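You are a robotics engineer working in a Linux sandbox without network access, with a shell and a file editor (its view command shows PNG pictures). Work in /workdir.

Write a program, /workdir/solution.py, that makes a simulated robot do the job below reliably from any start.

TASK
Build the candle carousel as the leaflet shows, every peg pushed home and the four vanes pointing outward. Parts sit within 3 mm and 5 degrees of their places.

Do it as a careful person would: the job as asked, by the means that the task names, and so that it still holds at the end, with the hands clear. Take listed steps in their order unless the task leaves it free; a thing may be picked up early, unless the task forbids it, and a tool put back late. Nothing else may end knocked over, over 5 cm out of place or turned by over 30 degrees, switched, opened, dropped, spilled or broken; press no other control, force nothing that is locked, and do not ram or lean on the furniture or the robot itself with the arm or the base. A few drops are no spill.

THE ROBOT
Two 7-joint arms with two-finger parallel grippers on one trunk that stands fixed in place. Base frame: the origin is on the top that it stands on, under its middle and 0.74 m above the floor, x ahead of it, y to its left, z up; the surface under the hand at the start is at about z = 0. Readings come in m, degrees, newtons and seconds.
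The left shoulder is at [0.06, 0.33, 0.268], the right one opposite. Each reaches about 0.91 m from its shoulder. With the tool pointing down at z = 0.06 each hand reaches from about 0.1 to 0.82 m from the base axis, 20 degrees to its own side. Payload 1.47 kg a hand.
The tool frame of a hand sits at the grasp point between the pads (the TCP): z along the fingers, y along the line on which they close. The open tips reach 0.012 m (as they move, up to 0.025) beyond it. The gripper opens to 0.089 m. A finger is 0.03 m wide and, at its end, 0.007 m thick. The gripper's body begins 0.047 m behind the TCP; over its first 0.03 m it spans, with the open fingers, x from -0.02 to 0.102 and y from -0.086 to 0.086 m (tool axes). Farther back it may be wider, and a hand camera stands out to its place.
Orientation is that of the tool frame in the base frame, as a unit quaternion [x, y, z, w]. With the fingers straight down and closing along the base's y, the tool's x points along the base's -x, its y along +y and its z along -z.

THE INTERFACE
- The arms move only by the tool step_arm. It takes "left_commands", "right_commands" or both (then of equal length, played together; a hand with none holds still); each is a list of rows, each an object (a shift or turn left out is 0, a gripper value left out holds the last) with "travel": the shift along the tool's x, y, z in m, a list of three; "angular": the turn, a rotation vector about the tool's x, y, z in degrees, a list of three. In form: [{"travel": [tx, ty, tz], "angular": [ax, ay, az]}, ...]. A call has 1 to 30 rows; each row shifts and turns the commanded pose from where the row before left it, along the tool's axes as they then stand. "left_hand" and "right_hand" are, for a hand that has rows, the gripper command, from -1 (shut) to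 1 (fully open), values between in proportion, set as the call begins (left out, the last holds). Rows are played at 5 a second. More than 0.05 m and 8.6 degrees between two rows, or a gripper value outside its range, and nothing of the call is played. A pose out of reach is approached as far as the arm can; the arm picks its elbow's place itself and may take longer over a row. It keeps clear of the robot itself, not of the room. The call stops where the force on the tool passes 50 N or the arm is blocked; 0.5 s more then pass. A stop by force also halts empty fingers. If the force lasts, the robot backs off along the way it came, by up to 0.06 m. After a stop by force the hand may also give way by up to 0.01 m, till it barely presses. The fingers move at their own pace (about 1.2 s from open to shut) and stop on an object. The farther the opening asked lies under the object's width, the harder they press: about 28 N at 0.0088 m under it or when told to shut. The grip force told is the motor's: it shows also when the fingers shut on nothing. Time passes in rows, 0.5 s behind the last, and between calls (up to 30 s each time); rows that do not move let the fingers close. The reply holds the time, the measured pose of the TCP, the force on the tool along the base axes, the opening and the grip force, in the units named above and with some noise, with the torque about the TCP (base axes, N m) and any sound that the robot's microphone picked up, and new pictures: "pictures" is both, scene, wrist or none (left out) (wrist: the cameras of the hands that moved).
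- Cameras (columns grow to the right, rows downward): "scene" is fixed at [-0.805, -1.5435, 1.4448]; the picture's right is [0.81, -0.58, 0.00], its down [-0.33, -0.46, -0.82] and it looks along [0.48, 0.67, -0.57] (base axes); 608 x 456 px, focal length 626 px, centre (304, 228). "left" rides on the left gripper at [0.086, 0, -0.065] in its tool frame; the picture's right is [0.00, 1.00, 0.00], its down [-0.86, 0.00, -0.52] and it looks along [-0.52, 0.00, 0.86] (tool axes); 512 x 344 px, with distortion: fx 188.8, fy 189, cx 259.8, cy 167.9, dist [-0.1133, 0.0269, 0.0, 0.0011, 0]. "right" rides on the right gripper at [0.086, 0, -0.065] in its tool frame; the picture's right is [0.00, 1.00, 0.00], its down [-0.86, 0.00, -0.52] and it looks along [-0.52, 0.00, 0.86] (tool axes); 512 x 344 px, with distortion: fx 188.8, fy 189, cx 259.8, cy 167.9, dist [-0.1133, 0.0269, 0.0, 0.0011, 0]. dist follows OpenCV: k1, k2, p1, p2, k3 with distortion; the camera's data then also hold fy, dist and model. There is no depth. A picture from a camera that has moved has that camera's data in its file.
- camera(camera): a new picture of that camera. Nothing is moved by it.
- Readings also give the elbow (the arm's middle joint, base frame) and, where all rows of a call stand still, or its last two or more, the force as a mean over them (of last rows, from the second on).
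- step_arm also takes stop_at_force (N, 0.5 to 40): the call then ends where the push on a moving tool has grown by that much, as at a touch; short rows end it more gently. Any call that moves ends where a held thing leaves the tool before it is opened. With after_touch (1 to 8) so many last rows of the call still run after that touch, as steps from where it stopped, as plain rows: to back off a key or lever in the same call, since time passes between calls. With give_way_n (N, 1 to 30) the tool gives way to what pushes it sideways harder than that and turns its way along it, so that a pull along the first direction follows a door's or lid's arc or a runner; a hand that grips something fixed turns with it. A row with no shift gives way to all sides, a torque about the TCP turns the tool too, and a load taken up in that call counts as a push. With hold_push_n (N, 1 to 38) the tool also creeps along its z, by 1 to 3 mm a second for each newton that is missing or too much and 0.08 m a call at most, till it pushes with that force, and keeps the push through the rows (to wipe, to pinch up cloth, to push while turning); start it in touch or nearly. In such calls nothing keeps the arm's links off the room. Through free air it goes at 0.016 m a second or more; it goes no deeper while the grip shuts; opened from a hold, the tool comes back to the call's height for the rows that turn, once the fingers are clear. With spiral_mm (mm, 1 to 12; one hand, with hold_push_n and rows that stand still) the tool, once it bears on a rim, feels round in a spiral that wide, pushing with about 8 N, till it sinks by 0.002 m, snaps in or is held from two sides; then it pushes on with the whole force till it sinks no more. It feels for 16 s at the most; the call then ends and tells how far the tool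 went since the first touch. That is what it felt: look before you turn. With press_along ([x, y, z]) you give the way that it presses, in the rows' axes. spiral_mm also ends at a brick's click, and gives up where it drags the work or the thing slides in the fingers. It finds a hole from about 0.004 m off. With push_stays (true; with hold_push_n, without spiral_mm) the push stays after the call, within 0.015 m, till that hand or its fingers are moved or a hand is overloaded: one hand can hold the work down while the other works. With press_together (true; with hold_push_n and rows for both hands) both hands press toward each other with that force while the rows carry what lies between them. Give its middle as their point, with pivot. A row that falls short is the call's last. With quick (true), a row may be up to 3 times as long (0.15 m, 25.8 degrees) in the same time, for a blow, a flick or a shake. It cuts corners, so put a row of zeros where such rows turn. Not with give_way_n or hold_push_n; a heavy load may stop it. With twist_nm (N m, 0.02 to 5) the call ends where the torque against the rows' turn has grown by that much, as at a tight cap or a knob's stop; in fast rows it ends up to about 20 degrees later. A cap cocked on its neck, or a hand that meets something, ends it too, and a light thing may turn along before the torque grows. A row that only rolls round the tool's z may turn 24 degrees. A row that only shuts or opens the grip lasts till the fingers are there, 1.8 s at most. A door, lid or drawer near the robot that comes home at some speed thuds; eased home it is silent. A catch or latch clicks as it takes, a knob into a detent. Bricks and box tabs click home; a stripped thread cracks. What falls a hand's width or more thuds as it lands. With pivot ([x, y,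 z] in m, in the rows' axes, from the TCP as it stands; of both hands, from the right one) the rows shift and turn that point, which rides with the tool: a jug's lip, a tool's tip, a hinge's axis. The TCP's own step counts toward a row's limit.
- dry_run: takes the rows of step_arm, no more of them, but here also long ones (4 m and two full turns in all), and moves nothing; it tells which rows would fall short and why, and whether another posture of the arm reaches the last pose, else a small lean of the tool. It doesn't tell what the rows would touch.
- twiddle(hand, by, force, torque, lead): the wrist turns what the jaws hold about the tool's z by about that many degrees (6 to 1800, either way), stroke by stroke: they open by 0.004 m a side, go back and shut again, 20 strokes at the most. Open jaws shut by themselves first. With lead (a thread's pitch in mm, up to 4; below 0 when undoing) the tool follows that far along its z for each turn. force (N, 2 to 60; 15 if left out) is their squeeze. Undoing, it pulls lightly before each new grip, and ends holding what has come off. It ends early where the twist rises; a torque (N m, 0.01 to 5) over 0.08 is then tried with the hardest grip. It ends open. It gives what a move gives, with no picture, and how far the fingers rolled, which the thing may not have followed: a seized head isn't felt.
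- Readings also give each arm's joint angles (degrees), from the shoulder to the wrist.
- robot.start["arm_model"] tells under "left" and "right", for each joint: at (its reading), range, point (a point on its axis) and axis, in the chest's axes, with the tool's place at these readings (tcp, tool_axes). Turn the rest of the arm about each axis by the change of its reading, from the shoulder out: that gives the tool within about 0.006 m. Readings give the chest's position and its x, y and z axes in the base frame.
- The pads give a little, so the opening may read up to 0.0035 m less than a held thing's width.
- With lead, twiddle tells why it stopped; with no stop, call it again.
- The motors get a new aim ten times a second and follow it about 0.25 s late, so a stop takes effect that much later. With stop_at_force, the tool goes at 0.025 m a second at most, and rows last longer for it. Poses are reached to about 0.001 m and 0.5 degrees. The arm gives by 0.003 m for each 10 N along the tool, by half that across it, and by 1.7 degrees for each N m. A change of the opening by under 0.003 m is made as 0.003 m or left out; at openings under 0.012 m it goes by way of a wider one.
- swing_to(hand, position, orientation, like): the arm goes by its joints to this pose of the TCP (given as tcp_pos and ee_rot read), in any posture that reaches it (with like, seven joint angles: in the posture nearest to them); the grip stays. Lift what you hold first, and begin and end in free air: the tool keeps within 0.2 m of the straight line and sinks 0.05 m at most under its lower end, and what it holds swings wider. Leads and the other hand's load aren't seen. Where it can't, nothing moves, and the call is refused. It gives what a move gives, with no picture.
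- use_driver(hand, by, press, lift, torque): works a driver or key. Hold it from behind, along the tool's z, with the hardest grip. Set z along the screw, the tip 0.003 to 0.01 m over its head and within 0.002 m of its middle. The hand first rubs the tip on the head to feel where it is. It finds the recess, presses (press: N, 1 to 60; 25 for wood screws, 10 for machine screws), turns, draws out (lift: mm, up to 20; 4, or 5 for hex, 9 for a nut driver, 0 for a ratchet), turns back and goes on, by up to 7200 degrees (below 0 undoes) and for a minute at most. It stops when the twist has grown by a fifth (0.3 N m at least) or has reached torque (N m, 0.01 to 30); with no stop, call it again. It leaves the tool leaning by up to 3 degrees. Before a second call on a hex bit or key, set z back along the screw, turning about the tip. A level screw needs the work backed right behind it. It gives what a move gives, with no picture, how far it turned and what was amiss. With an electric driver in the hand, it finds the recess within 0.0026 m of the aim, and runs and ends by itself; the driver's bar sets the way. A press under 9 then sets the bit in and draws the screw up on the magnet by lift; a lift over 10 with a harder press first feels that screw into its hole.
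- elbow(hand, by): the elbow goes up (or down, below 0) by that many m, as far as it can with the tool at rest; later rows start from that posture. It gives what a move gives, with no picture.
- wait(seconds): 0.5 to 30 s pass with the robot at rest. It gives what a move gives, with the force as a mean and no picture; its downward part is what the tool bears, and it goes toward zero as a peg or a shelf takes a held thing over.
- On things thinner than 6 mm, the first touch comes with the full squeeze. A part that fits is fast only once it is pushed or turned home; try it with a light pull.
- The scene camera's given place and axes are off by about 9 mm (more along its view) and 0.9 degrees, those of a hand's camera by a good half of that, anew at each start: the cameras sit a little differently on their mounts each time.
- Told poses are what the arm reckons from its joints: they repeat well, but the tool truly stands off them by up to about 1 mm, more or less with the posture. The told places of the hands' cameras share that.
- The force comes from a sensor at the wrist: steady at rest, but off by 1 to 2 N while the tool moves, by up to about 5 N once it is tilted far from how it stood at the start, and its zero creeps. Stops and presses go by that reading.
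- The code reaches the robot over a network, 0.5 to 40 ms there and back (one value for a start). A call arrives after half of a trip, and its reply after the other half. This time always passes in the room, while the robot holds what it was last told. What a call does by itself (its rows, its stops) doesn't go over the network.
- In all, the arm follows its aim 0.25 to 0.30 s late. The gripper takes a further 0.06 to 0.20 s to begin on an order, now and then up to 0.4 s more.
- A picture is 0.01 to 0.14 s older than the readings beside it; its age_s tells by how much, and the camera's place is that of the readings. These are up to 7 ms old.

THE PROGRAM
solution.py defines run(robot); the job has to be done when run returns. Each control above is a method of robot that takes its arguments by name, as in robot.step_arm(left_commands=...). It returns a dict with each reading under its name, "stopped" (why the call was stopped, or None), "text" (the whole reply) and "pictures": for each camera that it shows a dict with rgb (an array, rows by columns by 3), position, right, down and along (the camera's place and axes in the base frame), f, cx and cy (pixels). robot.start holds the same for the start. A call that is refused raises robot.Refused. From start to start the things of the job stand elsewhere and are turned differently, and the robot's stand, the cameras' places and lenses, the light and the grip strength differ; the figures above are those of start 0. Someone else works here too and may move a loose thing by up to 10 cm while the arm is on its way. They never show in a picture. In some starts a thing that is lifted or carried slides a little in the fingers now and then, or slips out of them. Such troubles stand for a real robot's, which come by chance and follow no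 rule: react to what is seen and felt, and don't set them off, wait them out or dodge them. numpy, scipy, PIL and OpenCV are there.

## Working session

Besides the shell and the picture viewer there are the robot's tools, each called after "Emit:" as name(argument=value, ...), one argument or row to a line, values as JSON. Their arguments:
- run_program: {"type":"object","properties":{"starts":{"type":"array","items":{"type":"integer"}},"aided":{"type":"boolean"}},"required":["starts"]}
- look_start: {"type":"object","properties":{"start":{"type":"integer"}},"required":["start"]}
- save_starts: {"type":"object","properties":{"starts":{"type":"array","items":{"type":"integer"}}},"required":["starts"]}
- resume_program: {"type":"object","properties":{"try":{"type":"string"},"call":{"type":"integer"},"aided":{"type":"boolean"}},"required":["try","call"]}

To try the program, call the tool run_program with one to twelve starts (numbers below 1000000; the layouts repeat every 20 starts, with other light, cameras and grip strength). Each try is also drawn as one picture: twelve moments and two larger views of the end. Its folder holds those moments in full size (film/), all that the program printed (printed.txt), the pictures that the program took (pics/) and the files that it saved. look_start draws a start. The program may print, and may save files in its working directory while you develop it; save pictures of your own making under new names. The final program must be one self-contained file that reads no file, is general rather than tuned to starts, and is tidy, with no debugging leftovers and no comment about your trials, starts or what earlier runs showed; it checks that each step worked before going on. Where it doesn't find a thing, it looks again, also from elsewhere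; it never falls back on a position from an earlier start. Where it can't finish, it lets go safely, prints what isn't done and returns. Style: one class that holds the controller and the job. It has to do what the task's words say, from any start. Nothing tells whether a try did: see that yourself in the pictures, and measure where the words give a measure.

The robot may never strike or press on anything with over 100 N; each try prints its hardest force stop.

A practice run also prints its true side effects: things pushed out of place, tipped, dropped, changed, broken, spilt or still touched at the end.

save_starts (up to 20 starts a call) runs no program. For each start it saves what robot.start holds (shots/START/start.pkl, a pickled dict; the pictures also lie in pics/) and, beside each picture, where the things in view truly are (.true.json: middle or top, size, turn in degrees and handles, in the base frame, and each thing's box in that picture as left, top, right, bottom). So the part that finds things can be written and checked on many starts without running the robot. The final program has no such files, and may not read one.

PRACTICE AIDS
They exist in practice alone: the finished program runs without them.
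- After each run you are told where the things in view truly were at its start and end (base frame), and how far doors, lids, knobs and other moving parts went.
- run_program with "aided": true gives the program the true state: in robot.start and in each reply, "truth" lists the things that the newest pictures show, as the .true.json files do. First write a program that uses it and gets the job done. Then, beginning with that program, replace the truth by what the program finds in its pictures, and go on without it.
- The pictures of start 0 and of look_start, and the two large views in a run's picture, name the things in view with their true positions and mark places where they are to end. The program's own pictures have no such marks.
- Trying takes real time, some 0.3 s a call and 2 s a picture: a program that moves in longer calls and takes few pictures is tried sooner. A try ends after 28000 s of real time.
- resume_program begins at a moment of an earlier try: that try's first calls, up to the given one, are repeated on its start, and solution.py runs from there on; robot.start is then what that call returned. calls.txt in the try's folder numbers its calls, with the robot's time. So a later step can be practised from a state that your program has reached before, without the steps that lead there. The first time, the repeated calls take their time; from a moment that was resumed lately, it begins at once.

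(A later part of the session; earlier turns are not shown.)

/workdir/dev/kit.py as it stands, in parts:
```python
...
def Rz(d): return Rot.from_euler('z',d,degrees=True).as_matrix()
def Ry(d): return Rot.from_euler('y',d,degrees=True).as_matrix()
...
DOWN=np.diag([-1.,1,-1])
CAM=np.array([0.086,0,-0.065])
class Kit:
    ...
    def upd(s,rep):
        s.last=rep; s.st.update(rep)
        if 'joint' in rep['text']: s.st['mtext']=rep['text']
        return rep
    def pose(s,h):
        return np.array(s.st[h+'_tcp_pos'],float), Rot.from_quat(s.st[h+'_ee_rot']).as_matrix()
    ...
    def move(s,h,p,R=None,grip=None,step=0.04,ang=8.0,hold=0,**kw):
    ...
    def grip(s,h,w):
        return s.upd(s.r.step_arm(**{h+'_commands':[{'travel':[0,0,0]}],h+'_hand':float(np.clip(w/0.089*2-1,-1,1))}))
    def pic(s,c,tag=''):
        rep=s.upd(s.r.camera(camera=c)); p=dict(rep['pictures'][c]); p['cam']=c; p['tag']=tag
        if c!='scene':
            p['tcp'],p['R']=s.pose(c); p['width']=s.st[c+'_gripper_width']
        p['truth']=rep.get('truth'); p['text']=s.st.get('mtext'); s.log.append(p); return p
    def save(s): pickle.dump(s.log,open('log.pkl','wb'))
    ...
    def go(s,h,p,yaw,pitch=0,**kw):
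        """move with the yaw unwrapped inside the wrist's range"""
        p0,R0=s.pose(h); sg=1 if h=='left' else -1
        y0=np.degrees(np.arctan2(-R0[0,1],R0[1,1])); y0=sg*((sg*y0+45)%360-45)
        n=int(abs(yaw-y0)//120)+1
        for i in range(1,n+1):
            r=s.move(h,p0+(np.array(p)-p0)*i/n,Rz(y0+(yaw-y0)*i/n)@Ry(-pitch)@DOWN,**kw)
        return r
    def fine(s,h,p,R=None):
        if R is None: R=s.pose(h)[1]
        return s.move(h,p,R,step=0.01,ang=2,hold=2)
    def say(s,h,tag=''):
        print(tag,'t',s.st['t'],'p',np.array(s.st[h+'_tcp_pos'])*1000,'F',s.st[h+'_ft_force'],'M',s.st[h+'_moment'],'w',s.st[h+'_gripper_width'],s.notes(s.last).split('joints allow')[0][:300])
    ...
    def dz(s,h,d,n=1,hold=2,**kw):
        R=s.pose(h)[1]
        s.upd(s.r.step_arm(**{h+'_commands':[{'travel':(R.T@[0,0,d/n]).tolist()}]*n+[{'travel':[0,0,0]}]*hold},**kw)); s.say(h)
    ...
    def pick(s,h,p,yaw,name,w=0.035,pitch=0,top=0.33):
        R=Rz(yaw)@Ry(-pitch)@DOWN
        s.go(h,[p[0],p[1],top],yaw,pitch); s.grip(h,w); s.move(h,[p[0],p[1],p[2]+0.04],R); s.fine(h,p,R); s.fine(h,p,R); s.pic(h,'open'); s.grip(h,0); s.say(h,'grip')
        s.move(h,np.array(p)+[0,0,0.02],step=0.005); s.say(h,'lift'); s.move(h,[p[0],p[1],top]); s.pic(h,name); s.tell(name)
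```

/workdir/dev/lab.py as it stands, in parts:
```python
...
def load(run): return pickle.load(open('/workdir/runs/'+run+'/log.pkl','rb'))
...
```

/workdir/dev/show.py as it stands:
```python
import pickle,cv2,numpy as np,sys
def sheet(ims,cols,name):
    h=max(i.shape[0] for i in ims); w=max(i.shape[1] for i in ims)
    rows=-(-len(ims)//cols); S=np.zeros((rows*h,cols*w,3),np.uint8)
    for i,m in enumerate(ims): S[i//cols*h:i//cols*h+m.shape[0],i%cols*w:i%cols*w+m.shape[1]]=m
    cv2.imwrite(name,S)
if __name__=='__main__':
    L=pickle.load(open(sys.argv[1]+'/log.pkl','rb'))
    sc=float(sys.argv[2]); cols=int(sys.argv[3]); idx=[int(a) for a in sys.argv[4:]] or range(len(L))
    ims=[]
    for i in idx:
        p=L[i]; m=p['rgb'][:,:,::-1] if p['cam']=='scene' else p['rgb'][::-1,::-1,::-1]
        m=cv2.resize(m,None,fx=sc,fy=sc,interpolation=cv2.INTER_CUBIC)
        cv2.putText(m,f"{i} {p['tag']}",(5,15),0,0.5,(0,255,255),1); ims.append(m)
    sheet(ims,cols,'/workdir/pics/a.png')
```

```bash
cd /workdir; cut -c1-200 runs/008_start5/printed.txt | head -90
```

```text
    carousel candle [0.271, 0.069, 0.094] 180.0 1 [0.057, 0.132]
    carousel candle [0.28, 0.21, 0.05] -90.0 0 [0.012, 0.087]
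    carousel candle [0.28, 0.255, 0.05] -90.0 0 [0.012, 0.087]
    carousel candle [0.28, 0.3, 0.05] -90.0 0 [0.012, 0.087]
 t 244.0 p [273.4  68.2 132.6] F [0.3, 0.5, -0.1] M [-0.08, 0.05, 0.01] w 0.014 
 t 245.2 p [273.4  68.2 130.5] F [0.4, 0.2, -0.4] M [-0.03, 0.07, 0.01] w 0.014 
 t 246.3 p [274.3  68.6 128.3] F [0.5, 0.1, -0.2] M [-0.03, 0.07, 0.01] w 0.014 
 t 247.5 p [274.3  68.7 127.3] F [0.6, 0.2, 0.1] M [-0.03, 0.09, 0.0] w 0.014 
 t 248.7 p [274.2  69.  125.2] F [0.4, 0.4, 0.1] M [-0.08, 0.06, 0.0] w 0.014 
 t 249.8 p [274.3  68.6 123. ] F [0.5, 0.4, -0.1] M [-0.07, 0.08, 0.01] w 0.014 
 t 251.0 p [274.6  68.2 120.9] F [-0.1, 0.4, -0.2] M [-0.07, -0.02, 0.01] w 0.014 
 t 252.1 p [274.8  67.9 119.2] F [1.0, 0.1, 1.0] M [-0.15, 0.01, 0.01] w 0.014 
 t 253.3 p [274.9  67.9 118.7] F [1.8, -0.3, 2.7] M [-0.12, -0.03, 0.01] w 0.014 
 t 254.5 p [273.9  67.9 114.8] F [2.0, -0.9, 0.5] M [-0.09, 0.02, 0.01] w 0.014 
 t 255.6 p [273.8  67.7 112.6] F [0.9, -0.4, 0.0] M [-0.05, 0.0, 0.0] w 0.014 
 t 256.8 p [273.8  67.6 110.5] F [0.6, -0.2, 0.2] M [-0.01, 0.02, 0.0] w 0.014 
 t 257.9 p [274.   67.6 108.3] F [0.6, 0.0, -0.2] M [-0.06, 0.03, 0.01] w 0.014 
 t 259.1 p [273.7  67.9 107. ] F [1.8, -1.6, 1.4] M [-0.08, -0.02, 0.01] w 0.014 
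 t 260.3 p [274.1  67.7 105.8] F [0.8, -0.2, 3.5] M [-0.07, 0.03, 0.0] w 0.014 
    carousel candle [0.272, 0.069, 0.066] 180.0 1 [0.028, 0.103]
    carousel candle [0.28, 0.21, 0.05] -90.0 0 [0.012, 0.087]
    carousel candle [0.28, 0.255, 0.05] -90.0 0 [0.012, 0.087]
    carousel candle [0.28, 0.3, 0.05] -90.0 0 [0.012, 0.087]
 t 261.5 p [273.5  68.4 106.3] F [1.9, -1.6, -1.1] M [-0.11, -0.05, 0.01] w 0.014 
    carousel candle [0.273, 0.069, 0.066] 179.0 0 [0.028, 0.103]
    carousel candle [0.28, 0.21, 0.05] -90.0 0 [0.012, 0.087]
    carousel candle [0.28, 0.255, 0.05] -90.0 0 [0.012, 0.087]
    carousel candle [0.28, 0.3, 0.05] -90.0 0 [0.012, 0.087]
 t 271.3 p [277.3  89.9 303.4] F [0.8, 0.4, 0.1] M [-0.12, 0.07, -0.07] w 0.0347 
[71.6, -77.8, -27.1, 172.4, -49.4, 38.5, -149.8]
grip t 281.0 p [439.8 -89.9  37.4] F [-0.4, 0.0, 0.3] M [0.0, -0.04, 0.01] w 0.0571 
lift t 282.4 p [440.  -90.1  57.3] F [-0.2, -0.3, -0.7] M [0.06, -0.02, -0.01] w 0.0571 
    rotor hub [0.442, -0.09, 0.314] -90.0 0 [0.304, 0.324]
SHORT right [0.325 0.025 0.245] [0.3269 0.0251 0.2533]  [51.5, -6.4, 0.4, 120.0, 2.8, 65.5, -84.2]
SHORT right [0.325 0.025 0.245] [0.3286 0.0242 0.2467]  [51.4, -5.4, 0.8, 119.8, 1.4, 65.6, -82.7]
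    rotor hub [0.329, 0.024, 0.231] -136.0 1 [0.22, 0.242]
 t 290.8 p [328.9  24.2 245.7] F [4.8, -3.3, 15.4] M [1.25, 1.56, -0.09] w 0.0571 
    rotor hub [0.329, 0.025, 0.23] -136.0 1 [0.219, 0.241]
 t 292.0 p [328.8  24.4 246.3] F [5.5, -3.8, 14.4] M [1.27, 1.61, -0.07] w 0.0571 
SHORT right [0.325 0.025 0.29 ] [0.3258 0.0193 0.2742]  [51.7, -5.5, 2.3, 114.9, -2.6, 72.9, -78.3]
    rotor hub [0.444, 0.019, 0.022] -99.0 0 [0.012, 0.032]
SHORT right [ 0.325 -0.173  0.33 ] [ 0.324  -0.1667  0.3331]  [42.8, -34.6, -8.1, 130.7, -4.5, 82.2, -55.9]
grip t 303.9 p [ 325.4 -172.8   53.6] F [-0.3, -0.6, 0.1] M [0.09, -0.04, 0.0] w 0.012 
lift t 305.2 p [ 324.9 -172.9   73. ] F [-0.5, -0.2, -0.4] M [0.03, -0.07, -0.01] w 0.012 
    wooden vane [0.134, -0.174, 0.011] 141.0 168 [-0.008, 0.031]
    wooden vane [0.324, -0.202, 0.303] -90.0 6 [0.282, 0.324]
    wooden vane [0.385, -0.203, 0.027] -90.0 6 [0.006, 0.048]
    wooden vane [0.445, -0.203, 0.027] -90.0 6 [0.006, 0.048]
    wooden vane [0.134, -0.174, 0.011] 141.0 168 [-0.008, 0.031]
    wooden vane [0.284, -0.017, 0.223] -135.0 6 [0.203, 0.244]
    wooden vane [0.385, -0.203, 0.027] -90.0 6 [0.006, 0.048]
    wooden vane [0.445, -0.203, 0.027] -90.0 6 [0.006, 0.048]
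 t 313.3 p [305.    4.9 247.9] F [0.0, -0.5, -0.2] M [0.08, 0.0, 0.01] w 0.012 
 t 314.4 p [305.1   4.9 246.3] F [0.0, -0.1, -0.2] M [0.01, 0.01, 0.0] w 0.012 
 t 315.6 p [305.2   5.1 243.9] F [-0.2, -0.5, -0.1] M [0.09, -0.01, 0.01] w 0.012 
 t 316.8 p [305.3   5.1 242.1] F [-0.2, -0.4, -0.1] M [0.07, -0.02, 0.0] w 0.012 
 t 317.9 p [305.2   5.3 240. ] F [0.0, -0.4, -0.1] M [0.07, 0.01, 0.0] w 0.012 
 t 319.1 p [305.1   5.  237.9] F [-0.1, -0.3, -0.3] M [0.05, -0.01, 0.0] w 0.012 
 t 320.3 p [305.2   4.9 236.9] F [-0.3, -0.5, 0.0] M [0.08, -0.04, -0.01] w 0.012 
 t 321.4 p [305.4   5.2 234.2] F [-0.1, -0.7, -0.4] M [0.11, -0.01, 0.0] w 0.012 
 t 322.6 p [305.3   5.3 232.2] F [0.0, -0.2, 0.0] M [0.04, 0.0, 0.0] w 0.012 
 t 323.8 p [305.3   5.3 230.2] F [-0.4, -0.1, -0.4] M [0.0, -0.06, -0.01] w 0.012 
 t 324.9 p [305.5   5.4 228. ] F [-0.3, -0.3, 0.0] M [0.04, -0.05, 0.0] w 0.012 
 t 326.1 p [305.4   5.4 226.1] F [-0.4, -0.4, -0.2] M [0.07, -0.06, -0.01] w 0.012 
 t 327.2 p [305.4   5.2 223.8] F [-0.3, -0.3, -0.3] M [0.06, -0.03, 0.0] w 0.012 
 t 328.4 p [305.5   5.3 221.8] F [0.0, -0.5, 0.0] M [0.08, 0.01, -0.01] w 0.012 
    wooden vane [0.134, -0.174, 0.011] 141.0 168 [-0.008, 0.031]
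    wooden vane [0.284, -0.016, 0.195] -135.0 6 [0.175, 0.216]
    wooden vane [0.385, -0.203, 0.027] -90.0 6 [0.006, 0.048]
    wooden vane [0.445, -0.203, 0.027] -90.0 6 [0.006, 0.048]
 t 329.6 p [305.5   5.4 223.9] F [-0.1, -0.7, 0.0] M [0.11, 0.0, 0.0] w 0.012 
    wooden vane [0.134, -0.174, 0.011] 141.0 168 [-0.008, 0.031]
    wooden vane [0.245, -0.082, 0.023] 62.0 168 [0.004, 0.043]
    wooden vane [0.385, -0.203, 0.027] -90.0 6 [0.006, 0.048]
    wooden vane [0.445, -0.203, 0.027] -90.0 6 [0.006, 0.048]
    rotor hub [0.444, 0.019, 0.022] -99.0 0 [0.012, 0.032]
    tree spindle [0.325, 0.025, 0.118] -91.0 0 [0.028, 0.208]
```

```bash
cd /workdir; cat > solution.py <<'E'
import sys; sys.path.insert(0,'/workdir/dev')
from kit import *
def tv(k,name):
    for t in k.last.get('truth') or []:
        if name in t['name'] and t['centre'][2]>0.1: print('   ',t['name'],t['centre'],t['yaw'],t['tilt'],t['foot_top_z'])
def peck(k,h,c,R,z0,zc,zs):
    """z0 hover, zc contact, zs seated"""
    pts=[(0,0)]+[(0.9*np.cos(a),0.9*np.sin(a)) for a in np.arange(6)*np.pi/3]+[(1.8*np.cos(a),1.8*np.sin(a)) for a in np.arange(12)*np.pi/6]
    for dx,dy in pts:
        p=np.array([c[0]+dx/1000,c[1]+dy/1000,z0]); k.fine(h,p,R); k.fine(h,p,R)
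        t=0
        for i in range(40):
            k.upd(k.r.step_arm(**{h+'_commands':[{'travel':(R.T@[0,0,-0.002]).tolist()}]+[{'travel':[0,0,0]}]*2})); t+=0.002
            if k.st[h+'_ft_force'][2]>4: break
        print(round(dx,1),round(dy,1),end=' '); k.say(h)
        if k.st[h+'_tcp_pos'][2]<zs+0.003: return True
        k.upd(k.r.step_arm(**{h+'_commands':[{'travel':(R.T@[0,0,t]).tolist()}]+[{'travel':[0,0,0]}]*2}))
def run(robot):
    k=Kit(robot); h='left'
    Rs=Rz(-45)@Ry(-50)@DOWN
    k.move(h,np.array([0.15,0.25,0.30])-Rs@CAM,Rs); k.say(h)
    h='right'
    k.pick(h,[0.44,-0.09,0.037],0,'hub',0.08)
    R=Rz(-45)@DOWN
    k.go(h,[0.325,0.025,0.3],-45); k.fine(h,[0.325,0.025,0.245],R); k.fine(h,[0.325,0.025,0.245],R); k.pic(h); tv(k,'hub'); k.pic('left')
    peck(k,h,[0.325,0.025],R,0.237,0.233,0.208)
    k.pic(h); tv(k,'hub'); k.pic('left'); k.dz(h,-0.002); k.dz(h,-0.002); k.dz(h,-0.002); k.dz(h,0.008); k.grip(h,0.08); k.move(h,[0.325,0.025,0.29],R); k.pic(h); tv(k,'hub'); k.pic('left')
    k.pick(h,[0.325,-0.173,0.053],-90,'vane',0.035)
    R=Rz(-135)@DOWN; d=-R[:,0]
    R=Rz(-135)@Ry(-5)@DOWN
    c=np.array([0.325,0.025,0])+d*0.026
    k.go(h,c+[0,0,0.3],-135); k.fine(h,c+[0,0,0.25],R); k.fine(h,c+[0,0,0.25],R); k.pic(h); tv(k,'vane'); k.pic('left')
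    k.save()
E
```

```text
(no output)
```

Emit:
resume_program(
  try="008_start5",
  call=221,
  aided=true,
)

```text
start 5: the program ran to its end; ended at 337 s after 60 calls; force stops 0; side effects: carousel vane is still touched; picture: runs/009_start5/film.png
truly, at the start (base frame, m): carousel base middle [0.325, 0.025, 0.028], turned -90.0 degrees; tree spindle middle [0.37, 0.165, 0.102], turned -90.0 degrees; turned pillar middle [0.365, 0.24, 0.082], turned -90.0 degrees; turned pillar middle [0.365, 0.295, 0.082], turned -90.0 degrees; yoke bar middle [0.445, 0.215, 0.02], turned -90.0 degrees; rotor hub middle [0.44, -0.09, 0.022], turned -90.0 degrees; wooden vane middle [0.134, -0.174, 0.011], turned 141.0 degrees; wooden vane middle [0.325, -0.203, 0.028], turned -90.0 degrees; wooden vane middle [0.385, -0.203, 0.028], turned -90.0 degrees; wooden vane middle [0.445, -0.203, 0.028], turned -90.0 degrees; carousel candle middle [0.28, 0.165, 0.05], turned -90.0 degrees; carousel candle middle [0.28, 0.21, 0.05], turned -90.0 degrees; carousel candle middle [0.28, 0.255, 0.05], turned -90.0 degrees; carousel candle middle [0.28, 0.3, 0.05], turned -90.0 degrees; leaflet middle [0.6, -0.175, 0.133], turned -90.0 degrees; parts board middle [0.34, 0.025, 0.014], turned -90.0 degrees
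truly, at the end (base frame, m): carousel base middle [0.325, 0.025, 0.028], turned -90.0 degrees; tree spindle middle [0.325, 0.025, 0.118], turned -89.0 degrees; turned pillar middle [0.325, -0.025, 0.098], turned 1.0 degrees; turned pillar middle [0.325, 0.075, 0.098], turned -166.0 degrees; yoke bar middle [0.325, 0.025, 0.161], turned -90.0 degrees; rotor hub middle [0.325, 0.025, 0.193], turned -138.0 degrees; wooden vane middle [0.134, -0.174, 0.011], turned 141.0 degrees; wooden vane middle [0.283, -0.017, 0.227], turned -135.0 degrees; wooden vane middle [0.385, -0.203, 0.027], turned -90.0 degrees; wooden vane middle [0.445, -0.203, 0.027], turned -90.0 degrees; carousel candle middle [0.273, 0.069, 0.066], turned 179.0 degrees; carousel candle middle [0.28, 0.21, 0.05], turned -90.0 degrees; carousel candle middle [0.28, 0.255, 0.05], turned -90.0 degrees; parts board middle [0.34, 0.025, 0.014], turned -90.0 degrees; leaflet middle [0.6, -0.175, 0.133], turned -90.0 degrees; yellow t-shirt middle [0.624, 0.186, 0.035], its own corners (two of the hem, then the upper outer ends) [[0.648, 0.126, 0.001], [0.601, 0.177, 0.001], [0.635, 0.292, 0.001], [0.663, 0.21, 0.001]], the middle of its top edge [0.645, 0.202, 0.077], 17% lying open
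 t 271.3 p [224.4 175.4 324. ] F [0.7, 0.6, 0.0] M [-0.13, 0.06, -0.08] w 0.0347 
grip t 281.1 p [440.  -89.8  37.2] F [-0.4, 0.1, 0.1] M [0.0, -0.05, 0.0] w 0.0571 
lift t 282.4 p [440.1 -90.3  56.4] F [-0.5, -0.5, -0.9] M [0.08, -0.05, -0.01] w 0.0571 
    rotor hub [0.441, -0.09, 0.315] -90.0 0 [0.305, 0.325]
    rotor hub [0.326, 0.025, 0.23] -135.0 0 [0.22, 0.24]
0 0  t 311.9 p [326.1  25.3 207.8] F [-0.3, -1.0, 7.0] M [0.0, 0.02, 0.0] w 0.0571 
    rotor hub [0.326, 0.025, 0.193] -135.0 0 [0.182, 0.203]
 t 313.0 p [326.2  25.8 207.7] F [-0.8, -1.6, 10.3] M [-0.09, 0.08, 0.0] w 0.0571 
 t 314.2 p [326.7  26.4 207.8] F [-1.5, -2.1, 13.6] M [-0.23, 0.14, 0.0] w 0.0571 
 t 315.4 p [326.8  26.9 207.7] F [-1.2, -2.0, 16.3] M [-0.23, 0.16, 0.01] w 0.0571 
 t 316.5 p [325.8  25.3 207.7] F [-0.2, -0.2, 3.8] M [0.03, -0.01, -0.01] w 0.0571 
    rotor hub [0.325, 0.025, 0.193] -138.0 0 [0.183, 0.203]
grip t 328.8 p [ 324.9 -172.5   53. ] F [0.0, -0.2, -0.3] M [0.08, -0.02, -0.01] w 0.012 
lift t 330.4 p [ 324.5 -172.9   72.1] F [-0.3, -0.1, -0.6] M [0.01, -0.04, 0.0] w 0.012 
    wooden vane [0.134, -0.174, 0.011] 141.0 168 [-0.008, 0.031]
    wooden vane [0.326, -0.204, 0.304] -90.0 6 [0.284, 0.325]
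    wooden vane [0.385, -0.203, 0.027] -90.0 6 [0.006, 0.048]
    wooden vane [0.445, -0.203, 0.027] -90.0 6 [0.006, 0.048]
    wooden vane [0.283, -0.017, 0.227] -135.0 1 [0.211, 0.244]
```

```bash
cd /workdir/dev; timeout 60 python3 show.py ../runs/009_start5 1.5 2 2 3 6 7 10 11
```

```text
(no output)
```

View /workdir/pics/a.png

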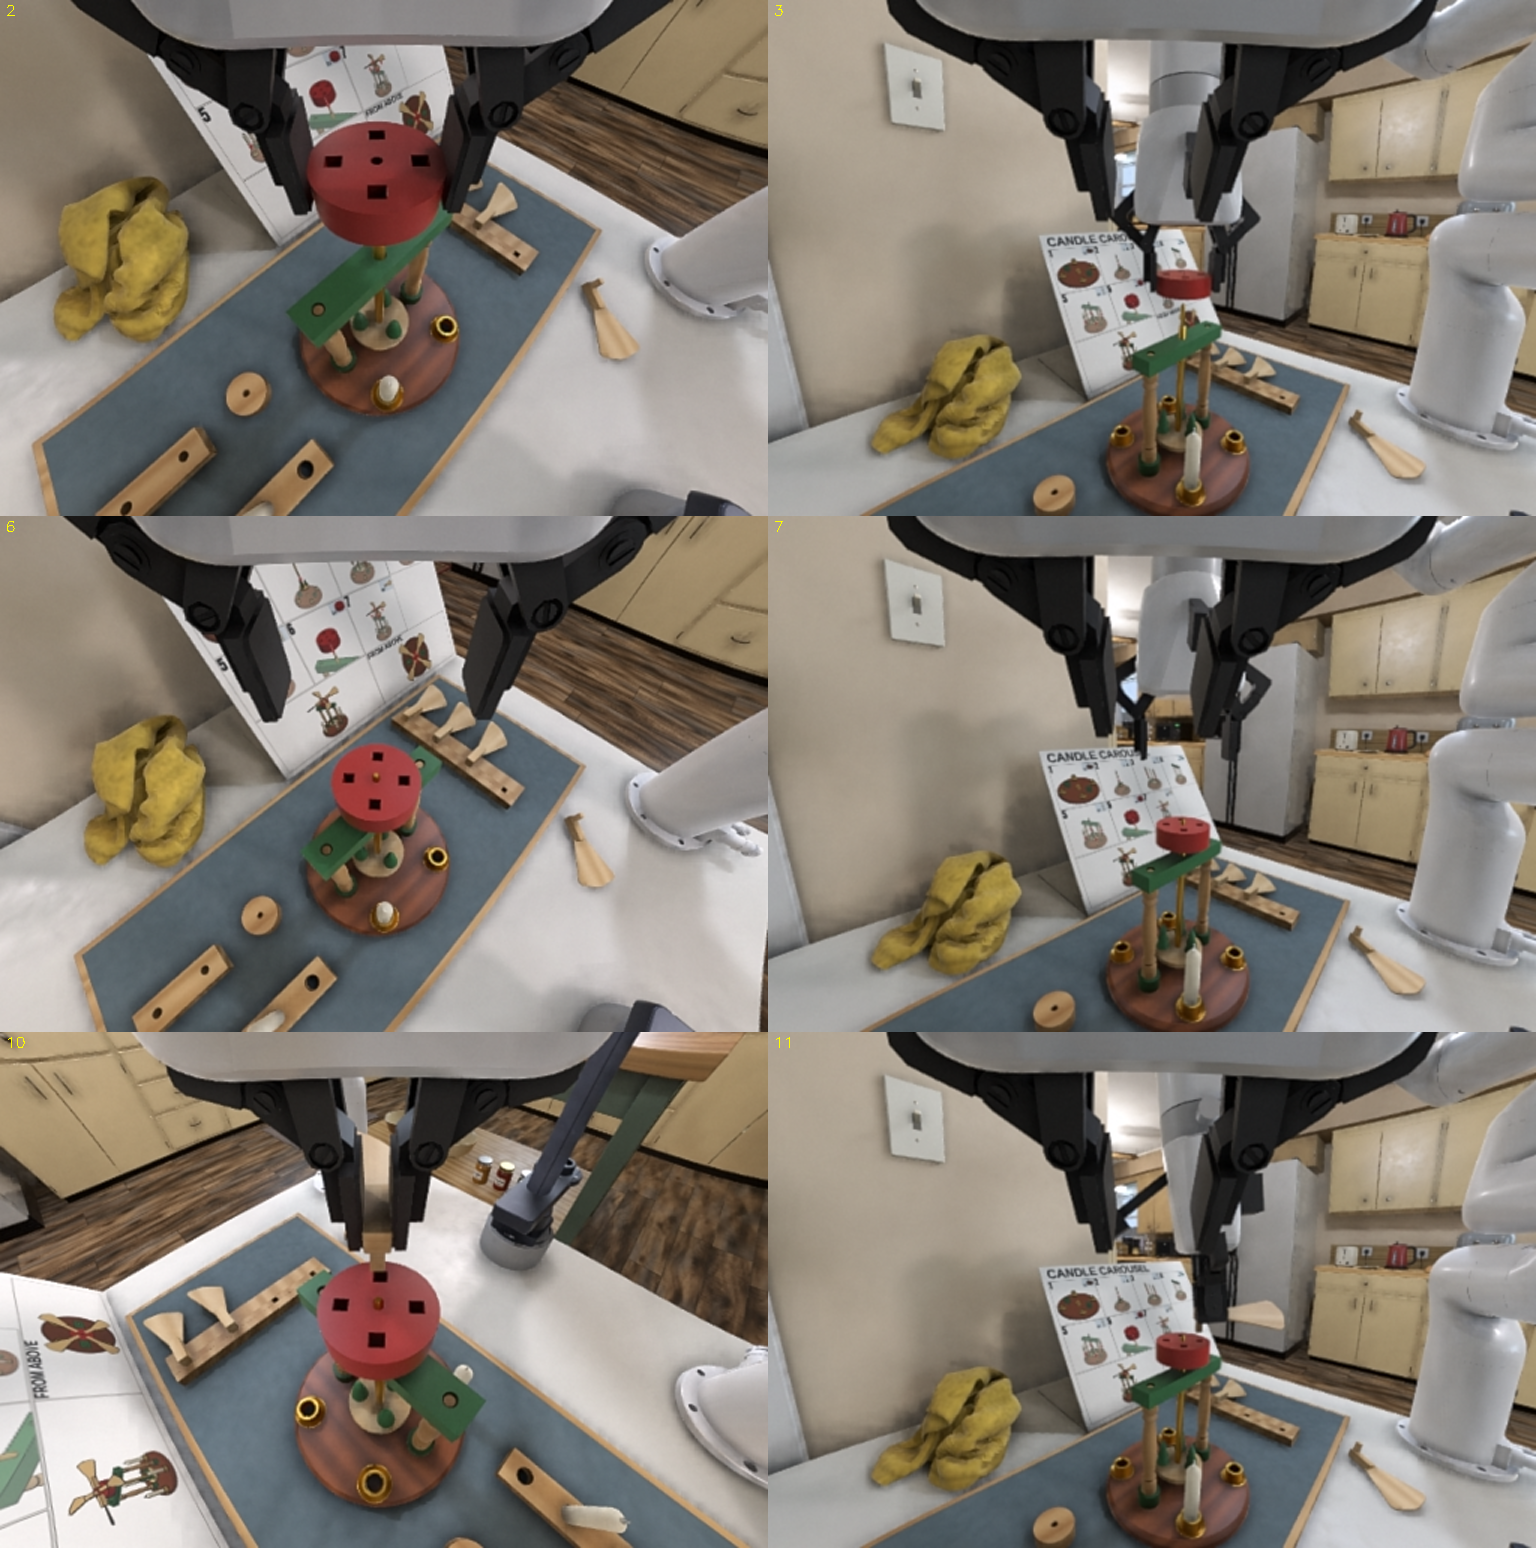

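```bash
cd /workdir; tail -1 runs/009_start5/calls.txt; cat > dev/e7.py <<'E'
from kit import *
def tv(k,name):
    for t in k.last.get('truth') or []:
        if name in t['name'] and t['centre'][2]>0.1: print('   ',t['name'],t['centre'],t['yaw'],t['tilt'],t['foot_top_z'])
def get(k,name):
    return max([t for t in k.last['truth'] if name in t['name']],key=lambda t:t['centre'][2])
def peck(k,h,c,R,z0,zs):
    pts=[(0,0)]+[(0.9*np.cos(a),0.9*np.sin(a)) for a in np.arange(6)*np.pi/3]+[(1.8*np.cos(a),1.8*np.sin(a)) for a in np.arange(12)*np.pi/6]
    for dx,dy in pts:
        p=np.array([c[0]+dx/1000,c[1]+dy/1000,z0]); k.fine(h,p,R); k.fine(h,p,R)
        t=0
        for i in range(40):
            k.upd(k.r.step_arm(**{h+'_commands':[{'travel':(R.T@[0,0,-0.002]).tolist()}]+[{'travel':[0,0,0]}]*2})); t+=0.002
            k.say(h)
            if k.st[h+'_ft_force'][2]>3: break
        print(round(dx,1),round(dy,1))
        k.pic(h); tv(k,'vane'); tv(k,'hub')
        if k.st[h+'_tcp_pos'][2]<zs+0.003: return True
        k.upd(k.r.step_arm(**{h+'_commands':[{'travel':(R.T@[0,0,t]).tolist()}]+[{'travel':[0,0,0]}]*2}))
def vane(k,h,yaw):
    k.pic(h); v=get(k,'vane'); hub=get(k,'hub'); a=np.radians(v['yaw']); b=np.radians(yaw+(hub['yaw']-yaw+45)%90-45)
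    peg=np.array(v['centre'][:2])-0.0445*np.array([np.cos(a),np.sin(a)]); hole=np.array(hub['centre'][:2])+0.018*np.array([np.cos(b),np.sin(b)])
    p,R=k.pose(h); c=p[:2]+hole-peg
    peck(k,h,c,R,0.245,0.228); k.pic('left'); k.dz(h,0.002); k.grip(h,0.025); k.pic(h); tv(k,'vane'); k.move(h,[*c,0.3],R); k.pic(h); tv(k,'vane'); tv(k,'hub'); tv(k,'spindle'); k.pic('left')
def run(robot):
    k=Kit(robot); h='right'; k.upd(robot.wait(seconds=0.5))
    vane(k,h,-135)
    for x,yaw in((0.385,-45),(0.445,-225)):
        k.go(h,[x,-0.173,0.33],-90); k.pic(h); tv(k,'vane'); tv(k,'hub')
        k.pick(h,[x,-0.173,0.053],-90,'vane',0.035)
        R=Rz(yaw)@DOWN; d=-R[:,0]; R=Rz(yaw)@Ry(-5)@DOWN
        c=np.array([0.325,0.025,0])+d*0.028
        k.go(h,c+[0,0,0.3],yaw); k.fine(h,c+[0,0,0.255],R); k.fine(h,c+[0,0,0.255],R); vane(k,h,yaw)
    for i in range(3): k.upd(robot.wait(seconds=30)); k.pic(h); tv(k,'vane'); tv(k,'hub')
    k.save()
E
cat > solution.py <<'E'
import sys; sys.path.insert(0,'/workdir/dev')
from e7 import run
E
```

```text
281 337.4 s camera
```

Emit:
resume_program(
  try="009_start5",
  call=281,
  aided=true,
)

```text
start 5: the program ran to its end; ended at 540 s after 119 calls; force stops 0; side effects: none; picture: runs/010_start5/film.png
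truly, at the start (base frame, m): carousel base middle [0.325, 0.025, 0.028], turned -90.0 degrees; tree spindle middle [0.37, 0.165, 0.102], turned -90.0 degrees; turned pillar middle [0.365, 0.24, 0.082], turned -90.0 degrees; turned pillar middle [0.365, 0.295, 0.082], turned -90.0 degrees; yoke bar middle [0.445, 0.215, 0.02], turned -90.0 degrees; rotor hub middle [0.44, -0.09, 0.022], turned -90.0 degrees; wooden vane middle [0.134, -0.174, 0.011], turned 141.0 degrees; wooden vane middle [0.325, -0.203, 0.028], turned -90.0 degrees; wooden vane middle [0.385, -0.203, 0.028], turned -90.0 degrees; wooden vane middle [0.445, -0.203, 0.028], turned -90.0 degrees; carousel candle middle [0.28, 0.165, 0.05], turned -90.0 degrees; carousel candle middle [0.28, 0.21, 0.05], turned -90.0 degrees; carousel candle middle [0.28, 0.255, 0.05], turned -90.0 degrees; carousel candle middle [0.28, 0.3, 0.05], turned -90.0 degrees; leaflet middle [0.6, -0.175, 0.133], turned -90.0 degrees; parts board middle [0.34, 0.025, 0.014], turned -90.0 degrees
truly, at the end (base frame, m): carousel base middle [0.325, 0.025, 0.028], turned -90.0 degrees; tree spindle middle [0.325, 0.025, 0.118], turned -90.0 degrees; turned pillar middle [0.325, -0.025, 0.098], turned 1.0 degrees; turned pillar middle [0.325, 0.075, 0.098], turned -166.0 degrees; yoke bar middle [0.325, 0.025, 0.161], turned -90.0 degrees; rotor hub middle [0.324, 0.024, 0.193], turned -138.0 degrees; wooden vane middle [0.134, -0.174, 0.011], turned 141.0 degrees; wooden vane middle [0.279, -0.016, 0.202], turned -138.0 degrees; wooden vane middle [0.365, -0.021, 0.203], turned -48.0 degrees; wooden vane middle [0.283, 0.069, 0.204], turned 132.0 degrees; carousel candle middle [0.273, 0.069, 0.066], turned 179.0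 degrees; carousel candle middle [0.28, 0.21, 0.05], turned -90.0 degrees; carousel candle middle [0.28, 0.255, 0.05], turned -90.0 degrees; carousel candle middle [0.28, 0.3, 0.05], turned -90.0 degrees; parts board middle [0.34, 0.025, 0.014], turned -90.0 degrees; leaflet middle [0.6, -0.175, 0.133], turned -90.0 degrees
8.0 3 [0.184, 0.221]
    wooden vane [0.366, -0.021, 0.204] -48.0 3 [0.186, 0.222]
    wooden vane [0.282, 0.07, 0.218] 135.0 1 [0.202, 0.234]
    rotor hub [0.325, 0.025, 0.193] -138.0 1 [0.182, 0.203]
 t 435.7 p [305.3  45.5 243.4] F [0.0, -0.3, 0.2] M [0.05, 0.0, 0.0] w 0.012 
 t 436.8 p [305.4  45.4 241.2] F [-0.3, -0.7, 0.3] M [0.09, -0.04, -0.02] w 0.012 
 t 438.0 p [305.4  45.4 239.2] F [-0.2, -0.4, 0.1] M [0.06, -0.03, 0.0] w 0.012 
 t 439.1 p [305.3  45.5 237.1] F [-0.1, -0.4, 0.0] M [0.06, -0.01, -0.01] w 0.012 
 t 440.3 p [305.5  45.5 235. ] F [0.2, -0.8, 0.0] M [0.11, 0.03, 0.01] w 0.012 
 t 441.5 p [305.6  45.6 232.9] F [-0.1, -0.5, 0.0] M [0.07, 0.0, 0.0] w 0.012 
 t 442.6 p [305.5  45.4 231.1] F [-0.5, -0.5, 0.0] M [0.06, -0.08, -0.01] w 0.012 
 t 443.8 p [305.5  45.4 229.1] F [-0.4, -0.5, 0.6] M [0.07, -0.06, -0.01] w 0.012 
 t 445.0 p [305.7  45.9 229. ] F [-0.6, 0.2, 3.7] M [-0.03, -0.08, -0.01] w 0.012 
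0.9 0.0
    wooden vane [0.28, -0.015, 0.203] -138.0 3 [0.184, 0.221]
    wooden vane [0.365, -0.02, 0.204] -48.0 3 [0.186, 0.222]
    wooden vane [0.283, 0.069, 0.206] 135.0 1 [0.19, 0.222]
    rotor hub [0.325, 0.026, 0.192] -138.0 1 [0.182, 0.203]
 t 446.1 p [305.8  45.9 229.1] F [-0.3, -0.2, 1.0] M [0.04, -0.06, -0.01] w 0.012 
    wooden vane [0.28, -0.015, 0.203] -138.0 3 [0.184, 0.221]
    wooden vane [0.365, -0.02, 0.203] -48.0 3 [0.185, 0.221]
    wooden vane [0.284, 0.071, 0.203] 132.0 4 [0.184, 0.222]
    wooden vane [0.279, -0.016, 0.202] -138.0 3 [0.183, 0.221]
    wooden vane [0.365, -0.021, 0.203] -48.0 3 [0.185, 0.222]
    wooden vane [0.283, 0.069, 0.204] 132.0 4 [0.184, 0.223]
    rotor hub [0.324, 0.024, 0.193] -138.0 1 [0.182, 0.203]
    tree spindle [0.325, 0.025, 0.118] -90.0 0 [0.028, 0.208]
    wooden vane [0.279, -0.016, 0.202] -138.0 3 [0.183, 0.221]
    wooden vane [0.365, -0.021, 0.203] -48.0 3 [0.185, 0.222]
    wooden vane [0.283, 0.069, 0.204] 132.0 4 [0.184, 0.223]
    rotor hub [0.324, 0.024, 0.193] -138.0 1 [0.182, 0.203]
    wooden vane [0.279, -0.016, 0.202] -138.0 3 [0.183, 0.221]
    wooden vane [0.365, -0.021, 0.203] -48.0 3 [0.185, 0.222]
    wooden vane [0.283, 0.069, 0.204] 132.0 4 [0.184, 0.223]
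    rotor hub [0.324, 0.024, 0.193] -138.0 1 [0.182, 0.203]
    wooden vane [0.279, -0.016, 0.202] -138.0 3 [0.183, 0.221]
    wooden vane [0.365, -0.021, 0.203] -48.0 3 [0.185, 0.222]
    wooden vane [0.283, 0.069, 0.204] 132.0 4 [0.184, 0.223]
    rotor hub [0.324, 0.024, 0.193] -138.0 1 [0.182, 0.203]
```

```bash
cd /workdir; cut -c1-130 runs/010_start5/printed.txt | head -100; cd dev; python3 -c "
import pickle;L=pickle.load(open('../runs/010_start5/log.pkl','rb'));print([(i,p['cam'][0]) for i,p in enumerate(L)])"
```

```text
 t 341.9 p [303.4   5.3 242.9] F [-0.4, -0.5, -0.1] M [0.08, -0.05, 0.0] w 0.012 
 t 343.1 p [303.8   5.5 241.1] F [-0.5, -0.3, 0.8] M [0.04, -0.06, -0.01] w 0.012 
 t 344.2 p [304.    4.9 240.9] F [-0.3, -0.7, 3.9] M [0.08, 0.02, -0.02] w 0.012 
0 0
    wooden vane [0.281, -0.018, 0.218] -135.0 1 [0.201, 0.234]
    rotor hub [0.326, 0.025, 0.193] -138.0 1 [0.182, 0.203]
 t 348.9 p [303.9   4.7 242.8] F [0.0, -0.2, 0.1] M [0.04, 0.02, -0.02] w 0.012 
 t 350.1 p [303.9   4.7 240.9] F [-0.3, -0.4, 1.3] M [0.07, -0.03, -0.01] w 0.012 
 t 351.2 p [304.5   5.2 241.1] F [-0.5, -0.6, 4.2] M [0.06, -0.01, -0.01] w 0.012 
0.9 0.0
    wooden vane [0.281, -0.018, 0.218] -135.0 1 [0.201, 0.234]
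    rotor hub [0.326, 0.026, 0.193] -138.0 0 [0.182, 0.203]
 t 355.9 p [303.6   5.9 242.8] F [0.2, -0.3, 0.0] M [0.04, 0.05, -0.02] w 0.012 
 t 357.1 p [303.5   5.9 240.8] F [0.2, -0.4, 0.0] M [0.06, 0.03, -0.01] w 0.012 
 t 358.2 p [303.5   6.1 238.5] F [0.5, -0.2, 0.0] M [0.04, 0.07, -0.01] w 0.012 
 t 359.4 p [303.6   6.2 237.5] F [0.1, 0.0, -0.1] M [0.0, 0.02, -0.01] w 0.012 
 t 360.6 p [303.6   5.9 235.4] F [0.0, -0.5, 0.3] M [0.08, 0.01, -0.01] w 0.012 
 t 361.7 p [303.7   5.9 233. ] F [0.2, -0.1, 0.1] M [0.02, 0.04, -0.01] w 0.012 
 t 362.9 p [304.    6.3 231. ] F [-0.3, -0.3, 0.2] M [0.05, -0.03, -0.01] w 0.012 
 t 364.0 p [303.9   6.4 229. ] F [-0.1, -0.3, 0.8] M [0.06, -0.01, -0.01] w 0.012 
 t 365.2 p [304.3   6.5 228.9] F [-0.5, -0.4, 3.6] M [0.1, -0.02, 0.0] w 0.012 
0.5 0.8
    wooden vane [0.281, -0.017, 0.206] -135.0 1 [0.189, 0.222]
    rotor hub [0.325, 0.025, 0.192] -138.0 1 [0.182, 0.203]
 t 366.4 p [304.1   5.5 229. ] F [-0.1, -0.4, 0.2] M [0.07, 0.0, -0.01] w 0.012 
    wooden vane [0.279, -0.017, 0.202] -138.0 4 [0.183, 0.22]
    wooden vane [0.279, -0.017, 0.202] -137.0 3 [0.183, 0.221]
    rotor hub [0.324, 0.025, 0.193] -137.0 1 [0.182, 0.203]
    tree spindle [0.325, 0.025, 0.118] -89.0 0 [0.028, 0.208]
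    wooden vane [0.279, -0.017, 0.202] -137.0 3 [0.183, 0.221]
    rotor hub [0.324, 0.025, 0.193] -137.0 1 [0.182, 0.203]
grip t 378.5 p [ 385.4 -173.4   52.6] F [0.0, 0.0, 0.3] M [0.0, 0.02, 0.0] w 0.012 
lift t 380.1 p [ 384.9 -172.8   73.2] F [-0.3, -0.5, 0.0] M [0.07, -0.04, -0.02] w 0.012 
    wooden vane [0.134, -0.174, 0.011] 141.0 168 [-0.008, 0.031]
    wooden vane [0.279, -0.017, 0.202] -137.0 3 [0.183, 0.221]
    wooden vane [0.385, -0.204, 0.304] -90.0 6 [0.283, 0.325]
    wooden vane [0.445, -0.203, 0.027] -90.0 6 [0.006, 0.048]
 t 390.8 p [345.5   2.8 243.3] F [-0.2, -0.2, 0.1] M [0.04, -0.02, 0.0] w 0.012 
 t 391.9 p [345.1   2.7 241.2] F [-0.3, -0.5, 0.3] M [0.08, -0.03, 0.0] w 0.012 
 t 393.1 p [345.    2.7 239. ] F [-0.4, -0.7, 0.4] M [0.11, -0.04, 0.01] w 0.012 
 t 394.2 p [345.2   2.6 237.1] F [-0.5, -0.3, 0.2] M [0.05, -0.06, -0.01] w 0.012 
 t 395.4 p [345.2   2.7 235.2] F [-0.4, 0.0, -0.1] M [0.01, -0.04, 0.0] w 0.012 
 t 396.6 p [344.9   2.6 233.1] F [-0.1, -0.1, -0.1] M [0.02, 0.01, 0.0] w 0.012 
 t 397.7 p [345.    2.7 230.8] F [0.1, -0.4, -0.1] M [0.05, 0.03, 0.0] w 0.012 
 t 398.9 p [345.3   3.  229.1] F [-0.2, -0.3, 0.2] M [0.06, -0.02, 0.0] w 0.012 
 t 400.1 p [345.5   3.3 228.8] F [-0.1, -0.6, 3.4] M [0.08, 0.01, 0.0] w 0.012 
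0 0
    wooden vane [0.281, -0.017, 0.203] -138.0 3 [0.184, 0.221]
    wooden vane [0.368, -0.019, 0.205] -45.0 1 [0.189, 0.222]
    rotor hub [0.325, 0.024, 0.192] -138.0 1 [0.182, 0.203]
 t 401.2 p [344.6   2.8 229. ] F [0.0, -0.3, 0.8] M [0.05, -0.01, -0.01] w 0.012 
    wooden vane [0.281, -0.017, 0.203] -138.0 3 [0.185, 0.221]
    wooden vane [0.366, -0.021, 0.202] -47.0 4 [0.183, 0.222]
    wooden vane [0.28, -0.017, 0.202] -138.0 3 [0.184, 0.221]
    wooden vane [0.366, -0.021, 0.203] -48.0 4 [0.183, 0.222]
    rotor hub [0.325, 0.024, 0.193] -138.0 1 [0.182, 0.203]
    tree spindle [0.325, 0.025, 0.118] -89.0 0 [0.028, 0.208]
    wooden vane [0.28, -0.017, 0.202] -138.0 3 [0.184, 0.221]
    wooden vane [0.366, -0.021, 0.203] -48.0 4 [0.183, 0.222]
    rotor hub [0.325, 0.024, 0.193] -138.0 1 [0.182, 0.203]
grip t 413.6 p [ 445.6 -172.8   52.4] F [0.3, 0.2, 0.4] M [-0.03, -0.05, 0.01] w 0.012 
lift t 415.1 p [ 444.8 -173.1   73.7] F [0.0, -0.3, -0.2] M [0.05, 0.0, -0.01] w 0.012 
    wooden vane [0.134, -0.174, 0.011] 141.0 168 [-0.008, 0.031]
    wooden vane [0.28, -0.017, 0.202] -138.0 3 [0.184, 0.221]
    wooden vane [0.366, -0.021, 0.203] -48.0 4 [0.184, 0.222]
    wooden vane [0.445, -0.203, 0.304] -91.0 6 [0.283, 0.325]
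 t 428.7 p [304.6  45.9 242.1] F [0.2, -0.3, -0.3] M [0.05, 0.05, 0.0] w 0.012 
 t 429.8 p [304.9  46.1 240.6] F [-0.1, 0.1, 1.0] M [0.0, 0.01, -0.01] w 0.012 
 t 431.0 p [305.   46.5 240.5] F [-0.3, 0.0, 3.5] M [0.03, 0.03, -0.01] w 0.012 
0 0
    wooden vane [0.28, -0.016, 0.203] -138.0 3 [0.184, 0.221]
    wooden vane [0.366, -0.021, 0.204] -48.0 3 [0.186, 0.222]
    wooden vane [0.282, 0.07, 0.218] 135.0 1 [0.202, 0.234]
    rotor hub [0.325, 0.025, 0.193] -138.0 1 [0.182, 0.203]
 t 435.7 p [305.3  45.5 243.4] F [0.0, -0.3, 0.2] M [0.05, 0.0, 0.0] w 0.012 
 t 436.8 p [305.4  45.4 241.2] F [-0.3, -0.7, 0.3] M [0.09, -0.04, -0.02] w 0.012 
 t 438.0 p [305.4  45.4 239.2] F [-0.2, -0.4, 0.1] M [0.06, -0.03, 0.0] w 0.012 
 t 439.1 p [305.3  45.5 237.1] F [-0.1, -0.4, 0.0] M [0.06, -0.01, -0.01] w 0.012 
 t 440.3 p [305.5  45.5 235. ] F [0.2, -0.8, 0.0] M [0.11, 0.03, 0.01] w 0.012 
 t 441.5 p [305.6  45.6 232.9] F [-0.1, -0.5, 0.0] M [0.07, 0.0, 0.0] w 0.012 
 t 442.6 p [305.5  45.4 231.1] F [-0.5, -0.5, 0.0] M [0.06, -0.08, -0.01] w 0.012 
 t 443.8 p [305.5  45.4 229.1] F [-0.4, -0.5, 0.6] M [0.07, -0.06, -0.01] w 0.012 
 t 445.0 p [305.7  45.9 229. ] F [-0.6, 0.2, 3.7] M [-0.03, -0.08, -0.01] w 0.012 
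0.9 0.0
    wooden vane [0.28, -0.015, 0.203] -138.0 3 [0.184, 0.221]
    wooden vane [0.365, -0.02, 0.204] -48.0 3 [0.186, 0.222]
    wooden vane [0.283, 0.069, 0.206] 135.0 1 [0.19, 0.222]
    rotor hub [0.325, 0.026, 0.192] -138.0 1 [0.182, 0.203]
 t 446.1 p [305.8  45.9 229.1] F [-0.3, -0.2, 1.0] M [0.04, -0.06, -0.01] w 0.012 
    wooden vane [0.28, -0.015, 0.203] -138.0 3 [0.184, 0.221]
    wooden vane [0.365, -0.02, 0.203] -48.0 3 [0.185, 0.221]
    wooden vane [0.284, 0.071, 0.203] 132.0 4 [0.184, 0.222]
    wooden vane [0.279, -0.016, 0.202] -138.0 3 [0.183, 0.221]
    wooden vane [0.365, -0.021, 0.203] -48.0 3 [0.185, 0.222]
    wooden vane [0.283, 0.069, 0.204] 132.0 4 [0.184, 0.223]
    rotor hub [0.324, 0.024, 0.193] -138.0 1 [0.182, 0.203]
    tree spindle [0.325, 0.025, 0.118] -90.0 0 [0.028, 0.208]
    wooden vane [0.279, -0.016, 0.202] -138.0 3 [0.183, 0.221]
    wooden vane [0.365, -0.021, 0.203] -48.0 3 [0.185, 0.222]
    wooden vane [0.283, 0.069, 0.204] 132.0 4 [0.184, 0.223]
[(0, 'r'), (1, 'r'), (2, 'r'), (3, 'r'), (4, 'l'), (5, 'r'), (6, 'r'), (7, 'l'), (8, 'r'), (9, 'r'), (10, 'r'), (11, 'r'), (12, 'r'), (13, 'l'), (14, 'r'), (15, 'r'), (16, 'l'), (17, 'r'), (18, 'r'), (19, 'r'), (20, 'r'), (21, 'r'), (22, 'r'), (23, 'l'), (24, 'r'), (25, 'r'), (26, 'l'), (27, 'r'), (28, 'r'), (29, 'r')]
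```

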